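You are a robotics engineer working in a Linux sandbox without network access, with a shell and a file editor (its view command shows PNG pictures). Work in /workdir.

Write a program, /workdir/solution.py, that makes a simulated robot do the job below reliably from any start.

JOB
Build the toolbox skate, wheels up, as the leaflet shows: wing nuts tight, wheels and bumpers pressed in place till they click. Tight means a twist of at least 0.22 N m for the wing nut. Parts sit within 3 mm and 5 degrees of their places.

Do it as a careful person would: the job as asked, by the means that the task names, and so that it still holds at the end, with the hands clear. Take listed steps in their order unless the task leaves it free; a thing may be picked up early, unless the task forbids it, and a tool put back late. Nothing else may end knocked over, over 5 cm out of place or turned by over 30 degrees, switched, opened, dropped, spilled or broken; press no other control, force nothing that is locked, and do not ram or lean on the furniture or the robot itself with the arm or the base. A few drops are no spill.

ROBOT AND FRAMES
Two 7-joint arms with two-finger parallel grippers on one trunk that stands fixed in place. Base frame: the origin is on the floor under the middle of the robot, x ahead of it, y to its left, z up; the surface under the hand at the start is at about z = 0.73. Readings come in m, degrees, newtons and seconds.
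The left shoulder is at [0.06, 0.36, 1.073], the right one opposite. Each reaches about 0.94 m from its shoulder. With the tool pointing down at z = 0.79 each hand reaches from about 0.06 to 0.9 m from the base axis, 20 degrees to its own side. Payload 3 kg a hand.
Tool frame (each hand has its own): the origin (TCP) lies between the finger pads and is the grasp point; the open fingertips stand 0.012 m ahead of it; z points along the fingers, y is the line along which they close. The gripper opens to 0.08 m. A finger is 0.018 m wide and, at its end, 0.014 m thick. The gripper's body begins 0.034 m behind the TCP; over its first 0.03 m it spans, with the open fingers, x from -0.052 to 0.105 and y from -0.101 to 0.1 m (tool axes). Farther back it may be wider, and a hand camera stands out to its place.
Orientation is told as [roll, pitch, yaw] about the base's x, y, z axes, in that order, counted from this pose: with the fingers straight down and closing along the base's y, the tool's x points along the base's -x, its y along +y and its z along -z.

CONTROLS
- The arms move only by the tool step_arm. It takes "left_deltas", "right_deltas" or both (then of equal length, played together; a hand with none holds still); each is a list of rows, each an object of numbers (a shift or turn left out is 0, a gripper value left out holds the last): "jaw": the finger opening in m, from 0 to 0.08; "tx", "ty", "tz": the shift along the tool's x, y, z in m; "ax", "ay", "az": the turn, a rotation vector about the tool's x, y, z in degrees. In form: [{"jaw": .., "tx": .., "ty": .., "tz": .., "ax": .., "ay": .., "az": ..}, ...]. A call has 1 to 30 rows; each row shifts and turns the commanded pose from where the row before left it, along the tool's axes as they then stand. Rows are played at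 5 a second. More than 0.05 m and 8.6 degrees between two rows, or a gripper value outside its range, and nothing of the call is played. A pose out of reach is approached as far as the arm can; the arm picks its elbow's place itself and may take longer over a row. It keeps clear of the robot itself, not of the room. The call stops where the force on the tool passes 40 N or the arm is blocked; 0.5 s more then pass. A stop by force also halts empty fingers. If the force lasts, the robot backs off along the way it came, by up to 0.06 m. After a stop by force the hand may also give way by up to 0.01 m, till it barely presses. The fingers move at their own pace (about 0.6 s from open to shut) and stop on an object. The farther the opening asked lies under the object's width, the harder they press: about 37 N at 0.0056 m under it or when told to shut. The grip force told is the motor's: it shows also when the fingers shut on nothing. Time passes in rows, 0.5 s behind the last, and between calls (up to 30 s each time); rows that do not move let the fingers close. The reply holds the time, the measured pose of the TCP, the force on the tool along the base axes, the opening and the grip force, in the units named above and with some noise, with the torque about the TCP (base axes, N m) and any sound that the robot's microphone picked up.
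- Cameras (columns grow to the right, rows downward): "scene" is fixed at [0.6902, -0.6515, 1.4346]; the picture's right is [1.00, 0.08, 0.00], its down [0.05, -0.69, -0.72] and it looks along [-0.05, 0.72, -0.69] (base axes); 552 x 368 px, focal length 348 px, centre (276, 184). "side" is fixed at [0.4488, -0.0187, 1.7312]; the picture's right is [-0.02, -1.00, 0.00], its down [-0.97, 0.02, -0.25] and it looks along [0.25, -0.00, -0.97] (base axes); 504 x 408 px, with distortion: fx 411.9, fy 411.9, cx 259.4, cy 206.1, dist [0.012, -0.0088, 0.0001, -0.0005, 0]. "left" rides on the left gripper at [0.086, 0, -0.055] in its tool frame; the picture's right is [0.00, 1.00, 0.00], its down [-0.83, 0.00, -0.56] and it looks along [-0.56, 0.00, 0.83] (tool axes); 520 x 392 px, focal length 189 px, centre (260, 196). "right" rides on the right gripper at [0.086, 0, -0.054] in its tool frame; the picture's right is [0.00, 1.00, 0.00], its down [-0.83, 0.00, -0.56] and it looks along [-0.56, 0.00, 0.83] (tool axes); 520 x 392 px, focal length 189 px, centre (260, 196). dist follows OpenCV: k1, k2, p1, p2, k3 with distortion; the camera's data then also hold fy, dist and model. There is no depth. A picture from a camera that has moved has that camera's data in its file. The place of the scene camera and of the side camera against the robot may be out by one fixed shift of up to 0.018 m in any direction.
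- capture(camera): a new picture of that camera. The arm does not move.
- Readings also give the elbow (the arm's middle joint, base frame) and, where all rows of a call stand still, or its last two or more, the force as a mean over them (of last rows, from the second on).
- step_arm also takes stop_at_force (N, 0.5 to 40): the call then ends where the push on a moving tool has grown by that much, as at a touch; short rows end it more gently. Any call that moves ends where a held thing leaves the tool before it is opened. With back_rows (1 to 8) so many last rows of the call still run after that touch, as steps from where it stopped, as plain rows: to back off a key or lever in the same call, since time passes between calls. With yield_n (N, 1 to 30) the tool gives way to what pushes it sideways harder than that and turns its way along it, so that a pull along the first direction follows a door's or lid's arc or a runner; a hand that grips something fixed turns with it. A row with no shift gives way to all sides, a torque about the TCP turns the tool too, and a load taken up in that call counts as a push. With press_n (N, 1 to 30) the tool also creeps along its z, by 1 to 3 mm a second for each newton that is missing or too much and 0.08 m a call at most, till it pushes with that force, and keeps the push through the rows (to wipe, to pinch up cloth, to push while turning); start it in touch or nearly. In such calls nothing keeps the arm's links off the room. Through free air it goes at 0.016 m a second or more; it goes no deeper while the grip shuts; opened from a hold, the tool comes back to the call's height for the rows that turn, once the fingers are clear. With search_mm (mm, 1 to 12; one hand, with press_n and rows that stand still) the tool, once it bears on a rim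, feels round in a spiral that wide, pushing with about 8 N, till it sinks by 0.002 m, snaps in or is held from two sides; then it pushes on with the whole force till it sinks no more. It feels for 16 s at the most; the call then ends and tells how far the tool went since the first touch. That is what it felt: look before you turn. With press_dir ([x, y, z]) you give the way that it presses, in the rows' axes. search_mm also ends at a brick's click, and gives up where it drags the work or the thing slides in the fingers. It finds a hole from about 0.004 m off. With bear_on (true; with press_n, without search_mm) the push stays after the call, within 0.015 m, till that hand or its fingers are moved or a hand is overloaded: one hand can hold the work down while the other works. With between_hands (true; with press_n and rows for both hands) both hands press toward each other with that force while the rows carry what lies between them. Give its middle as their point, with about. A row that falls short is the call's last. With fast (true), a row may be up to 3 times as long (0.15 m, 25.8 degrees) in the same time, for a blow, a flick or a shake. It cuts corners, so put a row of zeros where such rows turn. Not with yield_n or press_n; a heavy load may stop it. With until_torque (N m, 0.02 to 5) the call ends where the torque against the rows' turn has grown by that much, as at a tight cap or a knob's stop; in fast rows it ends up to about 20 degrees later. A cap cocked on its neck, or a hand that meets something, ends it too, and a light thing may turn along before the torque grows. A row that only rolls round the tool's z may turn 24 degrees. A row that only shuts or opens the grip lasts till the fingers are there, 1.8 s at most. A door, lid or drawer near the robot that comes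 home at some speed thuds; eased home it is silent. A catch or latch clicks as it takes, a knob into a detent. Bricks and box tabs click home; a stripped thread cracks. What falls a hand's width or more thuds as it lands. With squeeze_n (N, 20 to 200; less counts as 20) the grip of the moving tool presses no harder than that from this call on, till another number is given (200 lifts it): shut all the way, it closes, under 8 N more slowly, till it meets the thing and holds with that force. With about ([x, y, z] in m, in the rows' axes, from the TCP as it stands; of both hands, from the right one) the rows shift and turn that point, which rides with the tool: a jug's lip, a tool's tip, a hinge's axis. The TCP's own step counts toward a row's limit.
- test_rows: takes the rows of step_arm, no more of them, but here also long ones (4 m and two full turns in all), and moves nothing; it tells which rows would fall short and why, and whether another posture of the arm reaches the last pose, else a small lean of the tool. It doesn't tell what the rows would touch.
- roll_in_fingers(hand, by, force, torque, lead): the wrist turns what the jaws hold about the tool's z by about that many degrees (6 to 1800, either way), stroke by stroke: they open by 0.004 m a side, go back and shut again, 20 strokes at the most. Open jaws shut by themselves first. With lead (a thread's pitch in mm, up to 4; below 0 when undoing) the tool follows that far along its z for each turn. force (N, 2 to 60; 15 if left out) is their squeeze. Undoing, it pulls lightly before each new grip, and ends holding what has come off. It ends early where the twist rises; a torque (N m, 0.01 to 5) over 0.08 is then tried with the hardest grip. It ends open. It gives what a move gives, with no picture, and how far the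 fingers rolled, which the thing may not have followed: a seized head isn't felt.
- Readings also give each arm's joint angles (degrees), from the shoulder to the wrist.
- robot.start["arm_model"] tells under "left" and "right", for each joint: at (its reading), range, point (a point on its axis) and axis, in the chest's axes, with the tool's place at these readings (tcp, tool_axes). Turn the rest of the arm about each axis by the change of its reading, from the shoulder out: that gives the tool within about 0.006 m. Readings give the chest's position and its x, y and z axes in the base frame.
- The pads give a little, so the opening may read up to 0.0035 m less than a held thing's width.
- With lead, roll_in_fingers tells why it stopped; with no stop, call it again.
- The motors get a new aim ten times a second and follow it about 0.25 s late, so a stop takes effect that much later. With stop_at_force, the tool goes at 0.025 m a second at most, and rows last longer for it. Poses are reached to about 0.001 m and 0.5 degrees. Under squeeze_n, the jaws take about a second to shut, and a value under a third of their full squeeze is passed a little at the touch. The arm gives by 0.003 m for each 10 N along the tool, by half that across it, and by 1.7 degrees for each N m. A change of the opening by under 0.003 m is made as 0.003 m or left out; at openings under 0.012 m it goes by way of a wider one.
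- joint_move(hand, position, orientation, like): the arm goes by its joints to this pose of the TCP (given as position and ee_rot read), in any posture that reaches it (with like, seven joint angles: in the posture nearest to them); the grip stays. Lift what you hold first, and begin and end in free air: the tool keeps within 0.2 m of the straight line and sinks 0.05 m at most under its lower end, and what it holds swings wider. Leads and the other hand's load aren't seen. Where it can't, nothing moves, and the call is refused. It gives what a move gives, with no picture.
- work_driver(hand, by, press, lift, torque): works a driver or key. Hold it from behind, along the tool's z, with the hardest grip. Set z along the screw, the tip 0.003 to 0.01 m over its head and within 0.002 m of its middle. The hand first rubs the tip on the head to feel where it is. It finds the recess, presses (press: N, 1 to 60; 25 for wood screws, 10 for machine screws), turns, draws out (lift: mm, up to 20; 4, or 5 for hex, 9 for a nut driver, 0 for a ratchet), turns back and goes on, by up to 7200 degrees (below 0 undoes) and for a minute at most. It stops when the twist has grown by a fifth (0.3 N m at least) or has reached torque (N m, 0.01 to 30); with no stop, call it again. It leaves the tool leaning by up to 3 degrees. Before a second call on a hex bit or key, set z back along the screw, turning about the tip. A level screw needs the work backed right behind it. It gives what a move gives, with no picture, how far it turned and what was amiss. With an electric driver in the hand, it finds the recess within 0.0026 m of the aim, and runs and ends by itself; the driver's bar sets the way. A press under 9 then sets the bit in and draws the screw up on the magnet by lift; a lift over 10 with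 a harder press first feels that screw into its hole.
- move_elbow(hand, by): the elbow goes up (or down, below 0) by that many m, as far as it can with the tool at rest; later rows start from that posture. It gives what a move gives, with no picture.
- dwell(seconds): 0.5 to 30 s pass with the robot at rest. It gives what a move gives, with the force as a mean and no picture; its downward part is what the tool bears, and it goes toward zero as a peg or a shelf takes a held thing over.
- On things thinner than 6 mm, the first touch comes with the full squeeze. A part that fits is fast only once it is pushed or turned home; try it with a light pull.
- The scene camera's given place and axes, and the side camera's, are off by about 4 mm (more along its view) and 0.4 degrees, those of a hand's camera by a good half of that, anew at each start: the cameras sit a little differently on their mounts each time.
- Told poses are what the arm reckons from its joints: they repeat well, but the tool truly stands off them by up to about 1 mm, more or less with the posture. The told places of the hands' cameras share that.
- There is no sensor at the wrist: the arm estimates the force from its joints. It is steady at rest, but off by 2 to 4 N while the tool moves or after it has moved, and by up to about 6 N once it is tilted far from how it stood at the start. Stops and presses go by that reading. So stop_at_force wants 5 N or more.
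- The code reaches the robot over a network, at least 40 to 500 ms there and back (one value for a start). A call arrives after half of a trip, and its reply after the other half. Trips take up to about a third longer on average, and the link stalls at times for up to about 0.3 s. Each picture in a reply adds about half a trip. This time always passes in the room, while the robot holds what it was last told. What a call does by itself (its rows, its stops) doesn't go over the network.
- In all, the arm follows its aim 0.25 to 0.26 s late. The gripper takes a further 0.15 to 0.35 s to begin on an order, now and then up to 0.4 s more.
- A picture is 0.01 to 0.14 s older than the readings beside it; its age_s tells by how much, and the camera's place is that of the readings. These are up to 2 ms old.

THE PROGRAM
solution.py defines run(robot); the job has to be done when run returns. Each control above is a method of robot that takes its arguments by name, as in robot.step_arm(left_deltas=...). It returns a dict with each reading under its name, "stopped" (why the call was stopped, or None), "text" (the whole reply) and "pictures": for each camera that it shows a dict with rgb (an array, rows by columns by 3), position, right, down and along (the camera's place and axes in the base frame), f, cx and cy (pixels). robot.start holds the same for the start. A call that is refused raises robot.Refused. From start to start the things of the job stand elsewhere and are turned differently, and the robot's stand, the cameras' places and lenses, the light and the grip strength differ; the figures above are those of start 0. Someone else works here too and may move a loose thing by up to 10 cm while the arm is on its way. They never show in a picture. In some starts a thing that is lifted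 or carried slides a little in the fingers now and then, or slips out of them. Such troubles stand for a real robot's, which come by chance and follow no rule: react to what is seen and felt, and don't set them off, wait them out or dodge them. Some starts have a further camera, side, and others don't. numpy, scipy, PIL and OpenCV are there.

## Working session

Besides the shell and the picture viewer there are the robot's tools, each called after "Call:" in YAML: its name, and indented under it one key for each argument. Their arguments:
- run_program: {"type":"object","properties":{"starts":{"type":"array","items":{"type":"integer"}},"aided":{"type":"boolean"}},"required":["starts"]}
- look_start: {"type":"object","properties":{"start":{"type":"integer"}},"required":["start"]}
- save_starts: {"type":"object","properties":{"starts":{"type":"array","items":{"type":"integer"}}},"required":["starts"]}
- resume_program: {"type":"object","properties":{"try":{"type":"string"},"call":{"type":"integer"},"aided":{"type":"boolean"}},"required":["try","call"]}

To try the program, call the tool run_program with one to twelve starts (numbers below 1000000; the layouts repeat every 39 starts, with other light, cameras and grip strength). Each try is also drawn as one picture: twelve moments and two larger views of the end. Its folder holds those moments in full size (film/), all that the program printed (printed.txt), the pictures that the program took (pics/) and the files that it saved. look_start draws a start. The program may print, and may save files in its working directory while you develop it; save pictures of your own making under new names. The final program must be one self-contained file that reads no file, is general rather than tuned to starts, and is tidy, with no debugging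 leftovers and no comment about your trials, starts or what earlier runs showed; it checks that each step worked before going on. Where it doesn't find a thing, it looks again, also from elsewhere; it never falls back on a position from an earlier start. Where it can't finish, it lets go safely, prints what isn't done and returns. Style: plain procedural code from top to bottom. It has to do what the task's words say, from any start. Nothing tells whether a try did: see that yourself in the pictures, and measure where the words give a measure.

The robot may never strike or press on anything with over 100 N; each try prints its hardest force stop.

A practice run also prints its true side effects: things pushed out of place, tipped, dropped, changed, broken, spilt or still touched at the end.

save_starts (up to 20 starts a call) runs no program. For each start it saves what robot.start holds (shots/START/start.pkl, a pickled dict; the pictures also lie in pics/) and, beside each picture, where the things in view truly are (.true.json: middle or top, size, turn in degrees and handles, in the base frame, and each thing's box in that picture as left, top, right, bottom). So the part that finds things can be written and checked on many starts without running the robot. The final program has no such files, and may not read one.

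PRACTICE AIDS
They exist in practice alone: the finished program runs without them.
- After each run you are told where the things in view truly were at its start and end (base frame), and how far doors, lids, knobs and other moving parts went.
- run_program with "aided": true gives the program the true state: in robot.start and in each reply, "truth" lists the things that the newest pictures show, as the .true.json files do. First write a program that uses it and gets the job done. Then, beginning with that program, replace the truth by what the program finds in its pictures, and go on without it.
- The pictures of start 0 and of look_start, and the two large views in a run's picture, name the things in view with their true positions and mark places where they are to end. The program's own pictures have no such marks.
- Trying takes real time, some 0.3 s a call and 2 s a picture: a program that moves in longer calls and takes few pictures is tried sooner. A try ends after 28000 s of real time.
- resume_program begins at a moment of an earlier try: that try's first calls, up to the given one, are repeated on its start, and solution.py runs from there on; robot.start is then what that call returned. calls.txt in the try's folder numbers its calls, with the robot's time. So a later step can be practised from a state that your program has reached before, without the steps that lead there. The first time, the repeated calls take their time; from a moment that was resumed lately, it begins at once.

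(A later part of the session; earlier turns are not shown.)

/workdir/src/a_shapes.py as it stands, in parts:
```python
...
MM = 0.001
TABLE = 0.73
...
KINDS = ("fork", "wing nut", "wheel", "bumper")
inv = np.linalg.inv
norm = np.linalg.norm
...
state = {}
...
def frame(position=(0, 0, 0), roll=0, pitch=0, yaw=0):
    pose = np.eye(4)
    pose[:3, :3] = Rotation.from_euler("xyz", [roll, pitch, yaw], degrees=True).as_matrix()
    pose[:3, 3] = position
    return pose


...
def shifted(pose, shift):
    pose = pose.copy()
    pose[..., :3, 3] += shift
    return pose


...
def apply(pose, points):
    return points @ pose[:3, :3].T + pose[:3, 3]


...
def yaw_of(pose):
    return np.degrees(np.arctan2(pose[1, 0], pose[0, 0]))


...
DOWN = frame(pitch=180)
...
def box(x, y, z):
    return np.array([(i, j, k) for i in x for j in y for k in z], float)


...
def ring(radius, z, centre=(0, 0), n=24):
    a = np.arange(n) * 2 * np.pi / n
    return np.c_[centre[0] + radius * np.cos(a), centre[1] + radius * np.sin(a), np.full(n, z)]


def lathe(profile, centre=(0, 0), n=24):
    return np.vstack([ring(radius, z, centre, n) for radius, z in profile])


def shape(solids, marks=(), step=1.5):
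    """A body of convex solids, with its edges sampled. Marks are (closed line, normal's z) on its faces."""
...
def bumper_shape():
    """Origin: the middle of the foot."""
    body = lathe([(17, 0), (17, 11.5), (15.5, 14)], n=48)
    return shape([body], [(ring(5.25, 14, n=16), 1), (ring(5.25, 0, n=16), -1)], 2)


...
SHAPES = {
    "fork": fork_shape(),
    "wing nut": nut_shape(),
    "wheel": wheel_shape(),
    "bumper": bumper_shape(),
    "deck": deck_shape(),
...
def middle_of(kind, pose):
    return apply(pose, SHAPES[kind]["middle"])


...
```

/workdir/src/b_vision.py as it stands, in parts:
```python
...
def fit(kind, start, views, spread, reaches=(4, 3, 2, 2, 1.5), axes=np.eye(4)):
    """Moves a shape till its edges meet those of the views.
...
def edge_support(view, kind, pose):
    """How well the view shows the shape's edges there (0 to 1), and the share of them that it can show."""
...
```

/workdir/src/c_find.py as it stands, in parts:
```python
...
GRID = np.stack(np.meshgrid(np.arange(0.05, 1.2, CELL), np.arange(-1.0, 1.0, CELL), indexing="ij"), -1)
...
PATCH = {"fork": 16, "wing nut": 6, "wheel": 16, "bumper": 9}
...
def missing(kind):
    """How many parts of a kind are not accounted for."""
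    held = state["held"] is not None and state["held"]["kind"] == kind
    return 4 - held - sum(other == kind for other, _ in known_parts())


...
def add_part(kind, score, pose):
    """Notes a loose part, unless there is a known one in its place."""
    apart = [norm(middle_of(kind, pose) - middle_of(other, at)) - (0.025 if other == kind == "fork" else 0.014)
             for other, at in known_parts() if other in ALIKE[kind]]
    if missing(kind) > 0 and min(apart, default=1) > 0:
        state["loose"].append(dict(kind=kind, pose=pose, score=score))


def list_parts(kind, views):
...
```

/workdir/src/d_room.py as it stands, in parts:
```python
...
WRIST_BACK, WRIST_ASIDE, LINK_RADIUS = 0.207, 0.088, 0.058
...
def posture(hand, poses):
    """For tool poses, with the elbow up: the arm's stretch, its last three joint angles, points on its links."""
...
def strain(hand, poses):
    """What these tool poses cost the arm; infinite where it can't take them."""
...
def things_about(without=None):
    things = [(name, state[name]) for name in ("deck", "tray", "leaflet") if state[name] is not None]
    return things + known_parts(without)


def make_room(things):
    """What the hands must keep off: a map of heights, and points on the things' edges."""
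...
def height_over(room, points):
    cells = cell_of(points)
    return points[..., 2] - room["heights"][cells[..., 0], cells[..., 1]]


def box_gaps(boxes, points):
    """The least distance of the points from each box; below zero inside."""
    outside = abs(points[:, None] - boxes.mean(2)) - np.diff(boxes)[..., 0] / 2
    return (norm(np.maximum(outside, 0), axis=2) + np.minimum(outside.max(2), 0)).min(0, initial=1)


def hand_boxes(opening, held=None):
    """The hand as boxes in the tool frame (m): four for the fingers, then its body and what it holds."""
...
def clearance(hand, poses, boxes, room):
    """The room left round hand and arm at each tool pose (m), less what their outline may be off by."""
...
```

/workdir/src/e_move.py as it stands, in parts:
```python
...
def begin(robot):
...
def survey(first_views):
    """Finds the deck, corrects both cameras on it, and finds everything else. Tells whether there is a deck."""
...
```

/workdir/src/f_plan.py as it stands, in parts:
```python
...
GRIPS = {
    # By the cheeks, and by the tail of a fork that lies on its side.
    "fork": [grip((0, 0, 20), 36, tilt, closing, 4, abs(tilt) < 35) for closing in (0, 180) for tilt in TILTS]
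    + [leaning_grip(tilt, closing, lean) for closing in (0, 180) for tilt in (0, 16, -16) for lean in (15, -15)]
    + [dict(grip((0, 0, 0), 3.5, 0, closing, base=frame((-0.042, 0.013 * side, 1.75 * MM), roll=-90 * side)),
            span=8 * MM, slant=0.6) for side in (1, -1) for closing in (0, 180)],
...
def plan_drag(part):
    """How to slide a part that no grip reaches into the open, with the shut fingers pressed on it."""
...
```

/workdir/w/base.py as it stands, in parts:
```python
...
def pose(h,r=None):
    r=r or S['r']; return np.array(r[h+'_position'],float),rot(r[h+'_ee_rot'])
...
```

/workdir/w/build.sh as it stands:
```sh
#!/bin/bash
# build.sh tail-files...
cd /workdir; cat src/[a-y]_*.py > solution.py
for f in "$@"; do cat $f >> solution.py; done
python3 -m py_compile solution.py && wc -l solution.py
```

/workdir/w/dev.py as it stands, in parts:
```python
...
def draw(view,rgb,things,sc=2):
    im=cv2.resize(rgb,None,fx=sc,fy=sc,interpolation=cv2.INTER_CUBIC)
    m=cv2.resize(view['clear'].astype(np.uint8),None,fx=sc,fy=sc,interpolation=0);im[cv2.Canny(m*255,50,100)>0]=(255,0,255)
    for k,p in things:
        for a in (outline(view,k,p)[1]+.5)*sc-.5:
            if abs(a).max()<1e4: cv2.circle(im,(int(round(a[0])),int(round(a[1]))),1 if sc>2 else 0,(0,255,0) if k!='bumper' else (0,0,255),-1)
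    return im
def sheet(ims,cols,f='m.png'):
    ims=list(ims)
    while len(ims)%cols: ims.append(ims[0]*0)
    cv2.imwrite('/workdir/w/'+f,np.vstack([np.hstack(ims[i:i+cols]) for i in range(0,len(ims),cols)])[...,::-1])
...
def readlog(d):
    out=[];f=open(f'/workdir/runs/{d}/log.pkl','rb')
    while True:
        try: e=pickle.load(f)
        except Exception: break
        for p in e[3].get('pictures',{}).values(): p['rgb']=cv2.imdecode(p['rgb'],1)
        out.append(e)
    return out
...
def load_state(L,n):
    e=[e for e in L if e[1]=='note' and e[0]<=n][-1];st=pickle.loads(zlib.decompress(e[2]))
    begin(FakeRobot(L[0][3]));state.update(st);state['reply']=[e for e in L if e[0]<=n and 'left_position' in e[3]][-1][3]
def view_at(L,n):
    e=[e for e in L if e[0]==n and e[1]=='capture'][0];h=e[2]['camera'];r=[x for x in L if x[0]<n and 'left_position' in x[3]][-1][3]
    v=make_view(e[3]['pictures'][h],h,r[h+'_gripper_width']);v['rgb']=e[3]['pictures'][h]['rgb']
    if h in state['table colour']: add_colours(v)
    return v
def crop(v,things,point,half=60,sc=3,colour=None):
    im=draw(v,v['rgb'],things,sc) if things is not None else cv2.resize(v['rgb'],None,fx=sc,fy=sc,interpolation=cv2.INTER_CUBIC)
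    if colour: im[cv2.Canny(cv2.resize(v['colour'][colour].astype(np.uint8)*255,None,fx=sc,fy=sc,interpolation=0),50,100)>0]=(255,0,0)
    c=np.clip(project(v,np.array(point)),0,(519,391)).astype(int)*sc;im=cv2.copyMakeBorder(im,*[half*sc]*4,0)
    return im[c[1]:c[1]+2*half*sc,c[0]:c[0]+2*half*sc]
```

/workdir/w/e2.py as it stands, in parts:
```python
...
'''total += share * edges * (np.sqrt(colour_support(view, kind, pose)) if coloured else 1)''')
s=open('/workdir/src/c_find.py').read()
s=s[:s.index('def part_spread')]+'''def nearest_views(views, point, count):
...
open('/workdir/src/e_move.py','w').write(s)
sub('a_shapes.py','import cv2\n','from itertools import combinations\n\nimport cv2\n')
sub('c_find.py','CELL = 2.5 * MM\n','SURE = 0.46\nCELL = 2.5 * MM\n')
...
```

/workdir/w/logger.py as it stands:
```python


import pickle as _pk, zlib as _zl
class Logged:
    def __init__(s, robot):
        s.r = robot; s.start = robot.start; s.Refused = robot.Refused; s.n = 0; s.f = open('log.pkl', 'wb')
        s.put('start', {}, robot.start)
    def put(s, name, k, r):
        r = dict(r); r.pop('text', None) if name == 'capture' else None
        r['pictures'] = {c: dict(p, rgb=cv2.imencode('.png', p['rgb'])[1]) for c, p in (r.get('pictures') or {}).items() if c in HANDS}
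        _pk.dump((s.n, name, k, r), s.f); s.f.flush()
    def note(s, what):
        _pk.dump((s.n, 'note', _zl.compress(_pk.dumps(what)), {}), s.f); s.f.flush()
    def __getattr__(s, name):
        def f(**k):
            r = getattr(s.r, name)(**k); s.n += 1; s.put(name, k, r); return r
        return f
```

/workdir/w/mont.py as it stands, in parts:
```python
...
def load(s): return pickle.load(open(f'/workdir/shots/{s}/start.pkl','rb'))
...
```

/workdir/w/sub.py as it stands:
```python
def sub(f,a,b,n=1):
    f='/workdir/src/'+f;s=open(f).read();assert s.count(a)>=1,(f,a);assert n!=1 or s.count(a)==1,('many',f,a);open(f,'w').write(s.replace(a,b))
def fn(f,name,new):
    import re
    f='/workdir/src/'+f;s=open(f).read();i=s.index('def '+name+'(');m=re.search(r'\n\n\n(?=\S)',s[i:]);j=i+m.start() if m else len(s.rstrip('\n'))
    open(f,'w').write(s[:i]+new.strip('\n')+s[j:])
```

View /workdir/w/m.png

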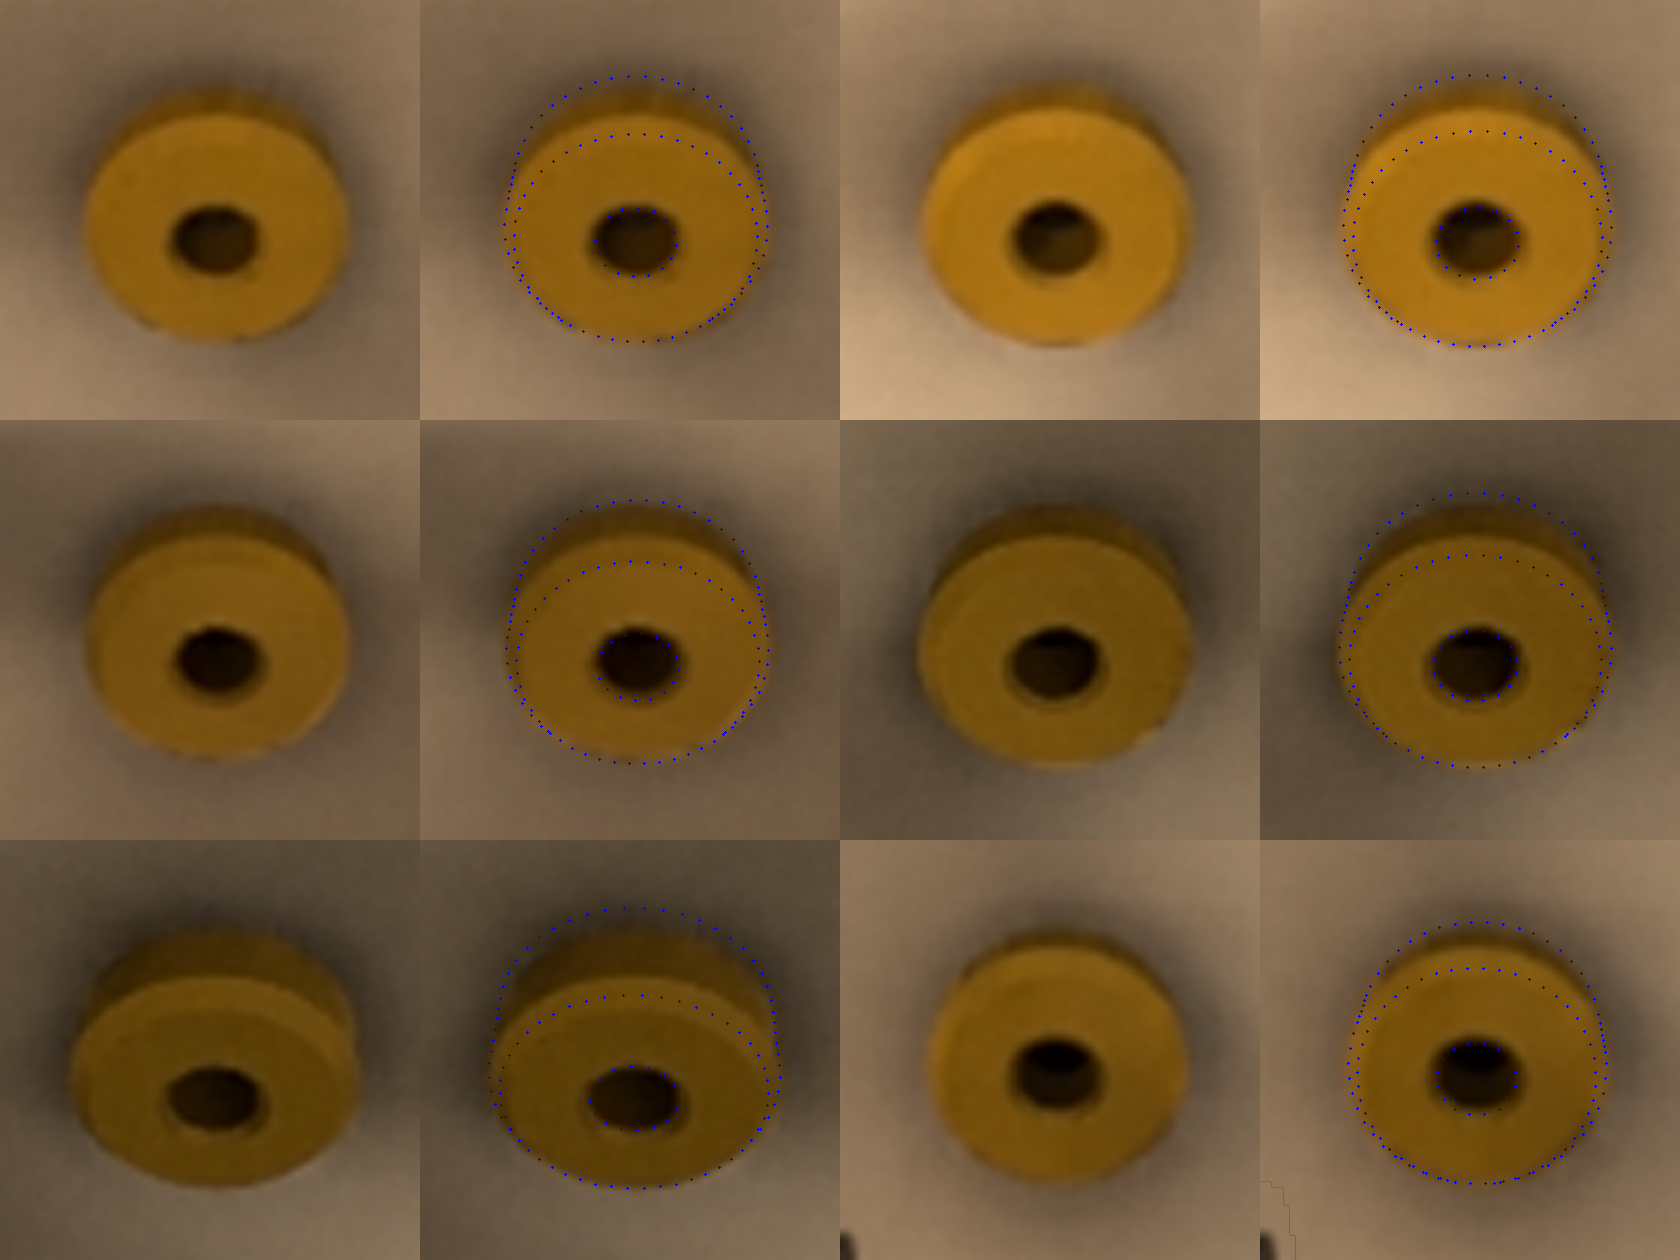

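```bash
cd /workdir/w && cat > t11.py <<'E'
exec(open('dev.py').read())
from scipy.optimize import minimize
L=readlog('011_start5')
data=[]
for n,xy in ((380,(.386,-.215)),(390,(.4035,.0237)),(402,(.553,-.246)),(422,(.621,-.222)),(438,(.846,-.267)),(458,(.4036,.0236))):
    load_state(L,n);v=view_at(L,n);data.append((v,frame((*xy,TABLE))))
def make(p):
    R,rt,zs,rb,zb,rh,zh=p
    a=lathe([(rb,0),(R,zb),(R,zs),(rt,14)],n=48)
    S=shape([a],[(ring(rh,14,n=16),1),(ring(rh,0,n=16),-1)],2)
    s=S['samples'];sh=(abs(s[:,2]-zs*MM)<1e-6)&(abs(s[:,5])<.01);s[sh,12]=1
    return S
def f(p,show=False):
    SHAPES['bumper']=make(p);o=[]
    for v,P in data:
        P=fit('bumper',P,[v],(3,3,.1,.1,.1,1),(3,2,1.5));o.append(edge_support(v,'bumper',P)[0])
        if show: print(P[:3,3],o[-1]);ims.append(crop(v,[('bumper',P)],middle_of('bumper',P),35,6))
    return -np.mean(o)
p=np.array([17,14.5,11.5,14.5,2.5,5.6,0]);print(f(p))
for it in range(2):
  for i in range(6):
    c=[(f(p+d*np.eye(7)[i]),d) for d in (-1,-.5,-.25,0,.25,.5,1)];print(i,np.round([x[0] for x in c],3));p=p+min(c)[1]*np.eye(7)[i]
print(p);ims=[];f(p,True);sheet(ims,3)
E
python3 t11.py; python3 -c "
import json,glob
for t in json.load(open(glob.glob('/workdir/shots/5/pics/*right*.true.json')[0]))['things']:
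    if 'bump' in t['name']: print(t)" | head -2
```

```text
-0.9319053115019997
0 [-0.528 -0.675 -0.765 -0.932 -0.911 -0.836 -0.551]
1 [-0.932 -0.933 -0.933 -0.932 -0.804 -0.808 -0.783]
2 [-0.728 -0.922 -0.929 -0.933 -0.936 -0.937 -0.905]
3 [-0.938 -0.937 -0.939 -0.937 -0.937 -0.939 -0.934]
4 [-0.882 -0.912 -0.928 -0.939 -0.943 -0.946 -0.953]
5 [-0.939 -0.967 -0.969 -0.953 -0.923 -0.889 -0.815]
0 [-0.65  -0.863 -0.956 -0.969 -0.947 -0.848 -0.563]
1 [-0.969 -0.972 -0.969 -0.969 -0.969 -0.969 -0.971]
2 [-0.932 -0.962 -0.97  -0.972 -0.966 -0.959 -0.928]
3 [-0.971 -0.973 -0.971 -0.972 -0.967 -0.963 -0.944]
4 [-0.95  -0.963 -0.966 -0.973 -0.97  -0.97  -0.966]
5 [-0.916 -0.96  -0.968 -0.973 -0.955 -0.924 -0.845]
[17.   13.5  12.   14.5   3.5   5.35  0.  ]
[ 0.3859 -0.2147  0.73  ] 0.9837623271016536
[0.4028 0.0237 0.73  ] 0.963001837852036
[ 0.5536 -0.2457  0.73  ] 0.9765058014543596
[ 0.6215 -0.2221  0.73  ] 0.9847217678935405
[ 0.8471 -0.2675  0.73  ] 0.9661264881701883
[0.4036 0.0234 0.73  ] 0.9642943056417569
{'name': 'corner bumper', 'centre': [0.387, -0.215, 0.737], 'size': [0.034, 0.034, 0.014], 'yaw': -1.0, 'tilt': 0, 'foot_top_z': [0.73, 0.744], 'box': [216, 9, 244, 46]}
{'name': 'corner bumper', 'centre': [0.555, -0.246, 0.737], 'size': [0.034, 0.034, 0.014], 'yaw': -134.0, 'tilt': 0, 'foot_top_z': [0.73, 0.744], 'box': [210, 145, 231, 165]}
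```

View /workdir/w/m.png

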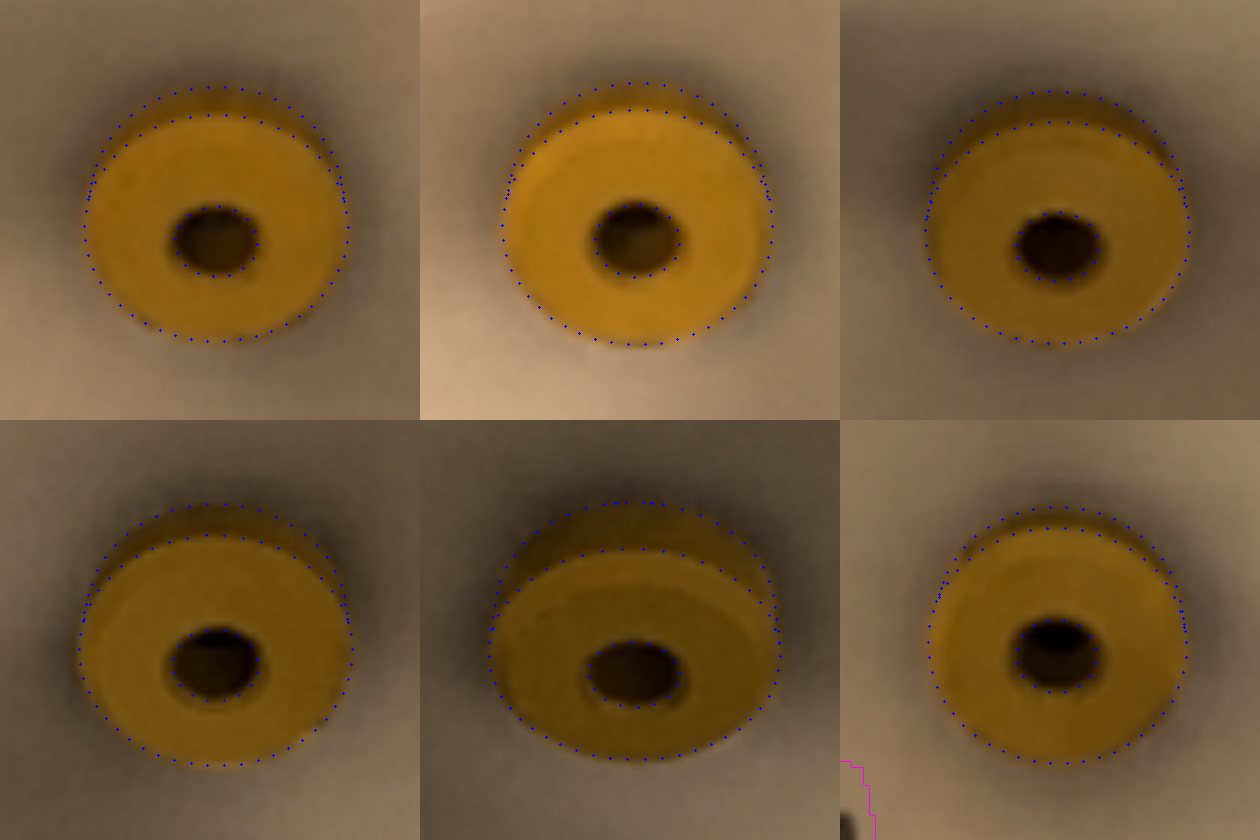

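```bash
cd /workdir/w && cat > t12.py <<'E'
exec(open('dev.py').read())
L=readlog('011_start2')
load_state(L,52)
print(state['deck'][:3,3],state['leaflet'][:3,3],yaw_of(state['leaflet']),state['tray'][:3,3])
for p in state['loose']: print(p['kind'],middle_of(p['kind'],p['pose']),round(yaw_of(p['pose'])),round(p['score'],2))
room=make_room(things_about())
h=np.clip((room['heights']-TABLE)/0.06,0,1);im=np.dstack([h,state['table']*0.3+h*.7,state['clutter']*1.0])[::-1,::-1]
im=cv2.resize((im*255).astype(np.uint8),None,fx=1.5,fy=1.5)
v=view_at(L,[e[0] for e in L if e[1]=='capture' and 70<e[0]<79][0])
f=[p for p in state['loose'] if p['kind']=='fork']
a=draw(v,v['rgb'],[('leaflet',state['leaflet'])]+[('fork',p['pose']) for p in f],2)
cv2.imwrite('m.png',np.vstack([im,cv2.copyMakeBorder(a,0,0,0,im.shape[1]-a.shape[1],0)])[...,::-1])
E
python3 t12.py
```

```text
[ 0.6456 -0.0102  0.7379] [0.8648 0.006  0.7366] -1.0761815880096923 [0.8133 0.0174 0.73  ]
fork [0.9207 0.2955 0.7515] -126 0.56
wheel [ 0.79   -0.202   0.7505] 179 0.91
wheel [0.6704 0.2511 0.7493] -180 0.88
wheel [ 0.7582 -0.0141  0.7499] 150 0.88
wheel [ 0.7157 -0.3929  0.7514] -2 0.81
bumper [ 0.4906 -0.083   0.7371] -1 0.8
bumper [ 0.7606 -0.3184  0.737 ] -1 0.79
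bumper [ 0.8863 -0.2458  0.737 ] 0 0.74
bumper [ 0.7906 -0.4088  0.737 ] -2 0.67
wing nut [ 0.5824 -0.386   0.7396] 172 0.69
wing nut [ 0.6653 -0.2555  0.7395] 72 0.68
wing nut [ 0.8652 -0.3314  0.7393] 149 0.53
```

View /workdir/w/m.png

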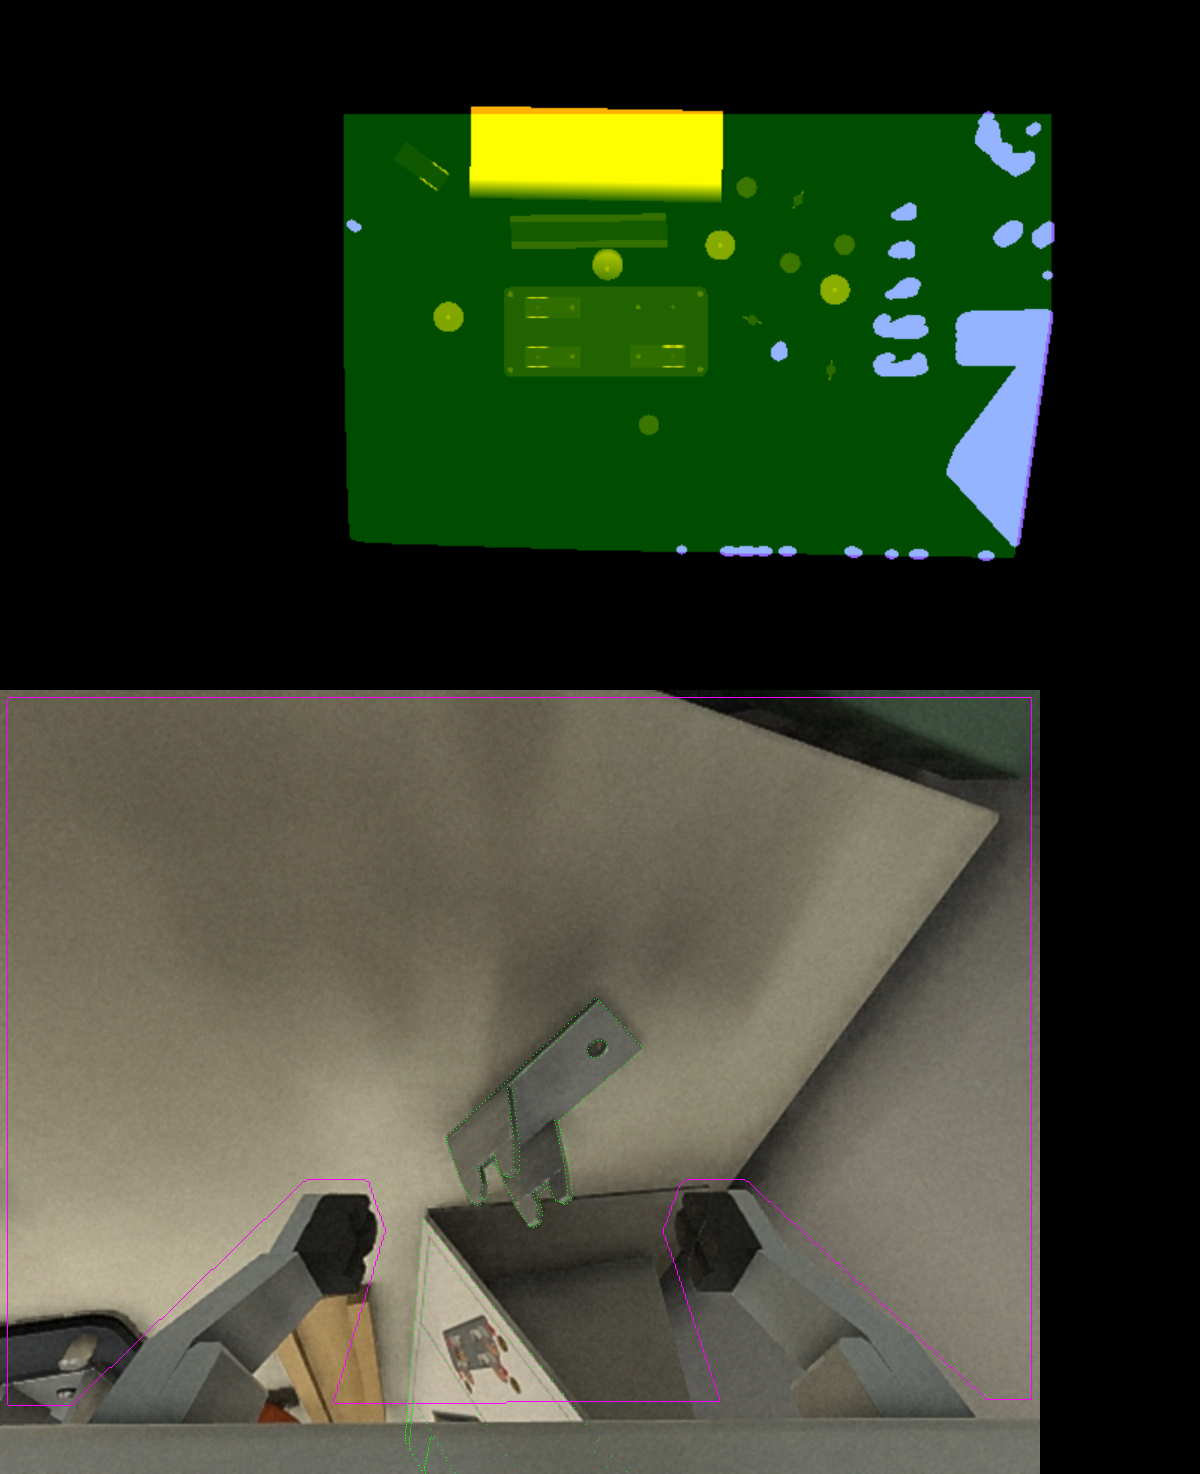

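```bash
cd /workdir/w && cat > t12.py <<'E'
exec(open('dev.py').read())
L=readlog('011_start2')
load_state(L,52)
part=state['loose'][0];room=make_room(things_about());hand='left'
def parts(pose,boxes,room):
    corners = np.array([box(*sides) for sides in boxes]);centres=posture(hand,pose[None])[4][0]
    near = room["points"][norm(room["points"] - pose[:3, 3], axis=1) < 0.22]
    beside = box_gaps(boxes, apply(inv(pose), near));above = height_over(room, apply(pose, corners)).min(1)
    arm = min(norm(room["points"][::3, None] - centres, axis=2).min(), height_over(room, centres).min())
    return np.round(beside*1000),np.round(above*1000),round((arm-LINK_RADIUS)*1000)
touches = box((-66,-54,-42), (-10, 0, 10), [3.5]) * MM
hs=range(0,360,10);ts=range(-48,49,8)
leans = np.array([frame(pitch=tilt, yaw=heading) @ DOWN @ frame((9 * MM * np.sign(tilt), 0, -12 * MM)) for heading in hs for tilt in ts])
lab=[(h,t) for h in hs for t in ts]
for t in touches:
    poses=shifted(leans,apply(part['pose'],t)+(0,0,.0015));s=strain(hand,poses);ok=np.where(np.isfinite(s))[0]
    if not len(ok): print(t,'none',posture(hand,poses)[0].min());continue
    c=clearance(hand,poses[ok],hand_boxes(0),room);i=ok[c.argmax()]
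    print(t,len(ok),lab[i],c.max()*1000,posture(hand,poses[[i]])[0],*parts(poses[i],hand_boxes(0),room))
rw=make_room(things_about(part))
for n,g in enumerate(GRIPS['fork']):
    p=part['pose']@g['pose'];s=posture(hand,p[None])[0][0]
    if s<.725: print(n,s,strain(hand,p[None]),*parts(p,hand_boxes(g['span']+.007),rw))
t=time.time();print(plan_drag(part),time.time()-t)
E
python3 t12.py
```

```text
[-0.066  -0.01    0.0035] 3 (340, -40) -6.738515247386443 [0.7154] [ 5. 20.  3. 19. -1. 42. 19. 17. 20. 14. 27.] [ 1. 19.  1. 19. 33. 63. -5. -4. -3.  7. 61.] 49
[-0.066   0.      0.0035] none 0.718659613298749
[-0.066   0.01    0.0035] none 0.7225301451888315
[-0.054  -0.01    0.0035] 14 (190, 32) -4.6130847286299606 [0.7156] [  4.   8.   5.  21.  -3.   7.  83. 100. 105.  48.  49.] [  1.  18.   1.  21.  38.  29.  97. 112. 125.  77.  76.] 58
[-0.054   0.      0.0035] 3 (350, -40) -7.561554897005758 [0.7133] [ 2. 19.  2.  6. -6. 34. 46. 46. 47. 31. 27.] [ 1. 16.  2. 16. 33. 63. -5. -4. -3.  7. 61.] 51
[-0.054   0.01    0.0035] none 0.7200322094298902
[-0.042  -0.01    0.0035] 26 (140, 48) 3.175578863595097 [0.7113] [ 9.  3.  5. 19. 17. 31. 64. 72. 74. 47. 12.] [  1.  17.   1.  17.  27.  10. 101. 119. 131.  74.  44.] 51
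[-0.042   0.      0.0035] 8 (330, -40) -6.750796228077947 [0.7149] [ 2. 19. 10. -0.  2. 27. 25. 23. 24. 19. 33.] [ 1. 16.  2. 16. 33. 63. -5. -4. -3.  7. 61.] 54
[-0.042   0.01    0.0035] 2 (170, 40) -27.323759724894202 [0.7147] [  5.   2.   2.  15. -10.   4.  70.  69.  69.  39.  32.] [  2.  16.   1.  16. -25.  20. 101. 118. 131.  74.  61.] 53
11 0.7242750134334034 [inf] [ 45.  20.  59.  46. -20.  -2.  50.  58.  63.  32.  13.] [   8.   20.    8.   20. -136.   -9.  107.  125.  138.   77.   15.] 30
25 0.7242750134334034 [inf] [ 59.  46.  45.  20. -20.  23.   7.  15.  12.  12.  13.] [   8.   20.    8.   20. -136.   67.  -16.  -17.  -18.   -5.   15.] 30
28 0.7118617925092036 [2.5379] [ 43.  26.  65.  62. -15.  19. 106. 120. 125.  69.  31.] [ 17.  36.   1.  17. -88.  46.  81.  93. 104.  82.  89.] 89
36 0.7118617925092035 [2.5379] [ 65.  62.  43.  26. -15.  63.  27.  43.  50.  36.  31.] [  1.  17.  17.  36. -88.  65.  37.  42.  48.  52.  89.] 89
40 0.7157963387289158 [inf] [ 94.  93. 101. 101.  27.  55.  73.  84.  91.  45. -27.] [   9.    9.  -20.  -30. -100.  -16.  -13.  -13.  -13.   -6.  -60.] -56
41 0.7157963387289158 [inf] [101. 101.  94.  93.  27.  48.  66.  72.  80.  53. -27.] [ -20.  -30.    9.    9. -100.  -16.  -13.  -13.  -13.   -6.  -60.] -56
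None 0.25344038009643555
```

```bash
cd /workdir/src && cat > ../w/e5.py <<'E'
from sub import sub,fn
sub('a_shapes.py','''    body = lathe([(17, 0), (17, 11.5), (15.5, 14)], n=48)
    return shape([body], [(ring(5.25, 14, n=16), 1), (ring(5.25, 0, n=16), -1)], 2)''','''    body = lathe([(14, 0), (17, 2.6), (17, 11.6), (14, 14)], n=48)
    return shape([body], [(ring(5.35, 14, n=16), 1), (ring(5.35, 0, n=16), -1)], 2)''')
sub('c_find.py','''        state["loose"].append(dict(kind=kind, pose=pose, score=score))
''','''        state["loose"].append(dict(kind=kind, pose=pose, score=score))
        state["clutter"] &= norm(GRID - middle_of(kind, pose)[:2], axis=2) > 0.03 + 2 * PATCH[kind] * MM
''')
E
PYTHONPATH=/workdir/w python3 ../w/e5.py; cat > ../w/tail_s.py <<'E'


def run(robot):
    robot = Logged(robot); robot.txt = open('notes.txt', 'w'); robot.bad = 0
    MAXBAD = 5
    ok = survey(begin(robot)); note('LOOK')
    print(ok, [4 - missing(k) for k in KINDS], state['tray'] is not None, state['leaflet'] is not None)
MAXBAD = 5
E
cd /workdir; w/build.sh w/logger.py w/tail_s.py; cat w/t8.py
```

```text
1849 solution.py
exec(open('dev.py').read())
FX={**pickle.load(open('fixed0.pkl','rb')),**pickle.load(open('fixed1.pkl','rb'))}
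def true_pose(k,t,tray):
    c=np.array(t['centre'])
    if k=='fork': return frame((c[0],c[1],TABLE),yaw=t['yaw']+90)@frame((.026,0,0))
    if k=='wheel':
        if t['tilt']<20: return frame(c,pitch=90,yaw=t['yaw'])
        return frame(c,pitch=90-t['tilt'],yaw=t['yaw'])
    return frame((c[0],c[1],TABLE),yaw=t['yaw'])
def setup(s):
    begin(FakeRobot(shot(s)));D,T,_=FX[s];state['reply']=dict(state['reply'])
    if s==3: T=D@frame((.160,.015,-.008),yaw=-10.1)
    state.update(deck=D,tray=T,leaflet=D@frame((.222 if s==5 else .236,0,-.002),pitch=-60))
    d=GRID-D[:2,3];state['table']=(d[...,0]>-.35)&(d[...,0]<.4)&(d[...,1]<.44)&(d[...,1]>-.75)
    for k in KINDS:
        for t in truth(s):
            if t['name']==NAME[k]: state['loose'].append(dict(kind=k,pose=true_pose(k,t,T),score=.8,failures=0))
    state['clutter']=state['table']&(d[...,1]<-.47)&(d[...,0]>-.1)
def put(h,P):
    e=Rotation.from_matrix((P@inv(DOWN))[:3,:3]).as_euler('xyz',degrees=True)
    state['reply'][h+'_position']=P[:3,3];state['reply'][h+'_ee_rot']=e;state['reply'][h+'_joint angles']=[0]*6+[posture(h,P[None])[3][0]]
def way(h,goal,op,held=None):
    o=HANDS[h=='left'];r=''
    for hh,g,bx in ((o,state['rest'][o],hand_boxes(.05)),(h,goal,hand_boxes(op,held))):
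        if distance(tool(hh),g)>.001:
            try: W=plan_way(hh,tool(hh),g,bx,make_room(things_about()),held is not None and hh==h)
            except Failed:
                r+='!way'+('P' if hh==o else '')
            put(hh,g)
    return r
if __name__=='__main__':
  for s in map(int,sys.argv[1:]):
    setup(s);t0=time.time();out=[]
    for k in KINDS:
        o=[]
        for it in range(14):
            if len(state['mounted'][k])==4: break
            p=plan_next(k)
            if p is None: o.append('NONE'+str([q['pose'][:3,3].round(3).tolist() for q in state['loose'] if q['kind']==k]));state['loose']=[q for q in state['loose'] if q['kind']!=k];state['mounted'][k]=[0,1,2,3];break
            if p['grip'] is None:
                o.append('drag%.0f/%.0f'%(norm(p['shift'])*1000,180-tilt_of(p['touch']))+way(p['hand'],raised(p['touch'],.05),0));p['part']['pose']=shifted(p['part']['pose'],p['shift']);continue
            h=p['hand'];w=way(h,raised(p['take'][1],.05),p['take'][2]);put(h,p['take'][1])
            state['loose']=[q for q in state['loose'] if q is not p['part']]
            held=dict(kind=k,grip=GRIPS[k][p['grip']]['held'])
            w+=way(h,raised(p['put'][1],.04 if k=='wheel' and p['place'] is not None else .025 if p['place'] is not None else .015),GRIPS[k][p['grip']]['width'],held)
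            if p['place'] is None: p['part']['pose']=p['rest'];state['loose'].append(p['part']);put(h,p['put'][1])
            else: state['mounted'][k].append(p['place']);put(h,raised(p['put'][1],.045))
            o.append(h[0].upper()+(str(p['place']) if p['place'] is not None else '_' if k!='wheel' or abs(p['rest'][2,2])>.5 else '^')+('(%.0f)'%max(p['take'][0],p['put'][0]) if max(p['take'][0],p['put'][0])>3.5 else '')+w)
        out.append(' '.join(o))
    print(s,' | '.join(out),'%.0fs'%(time.time()-t0),flush=True)
```

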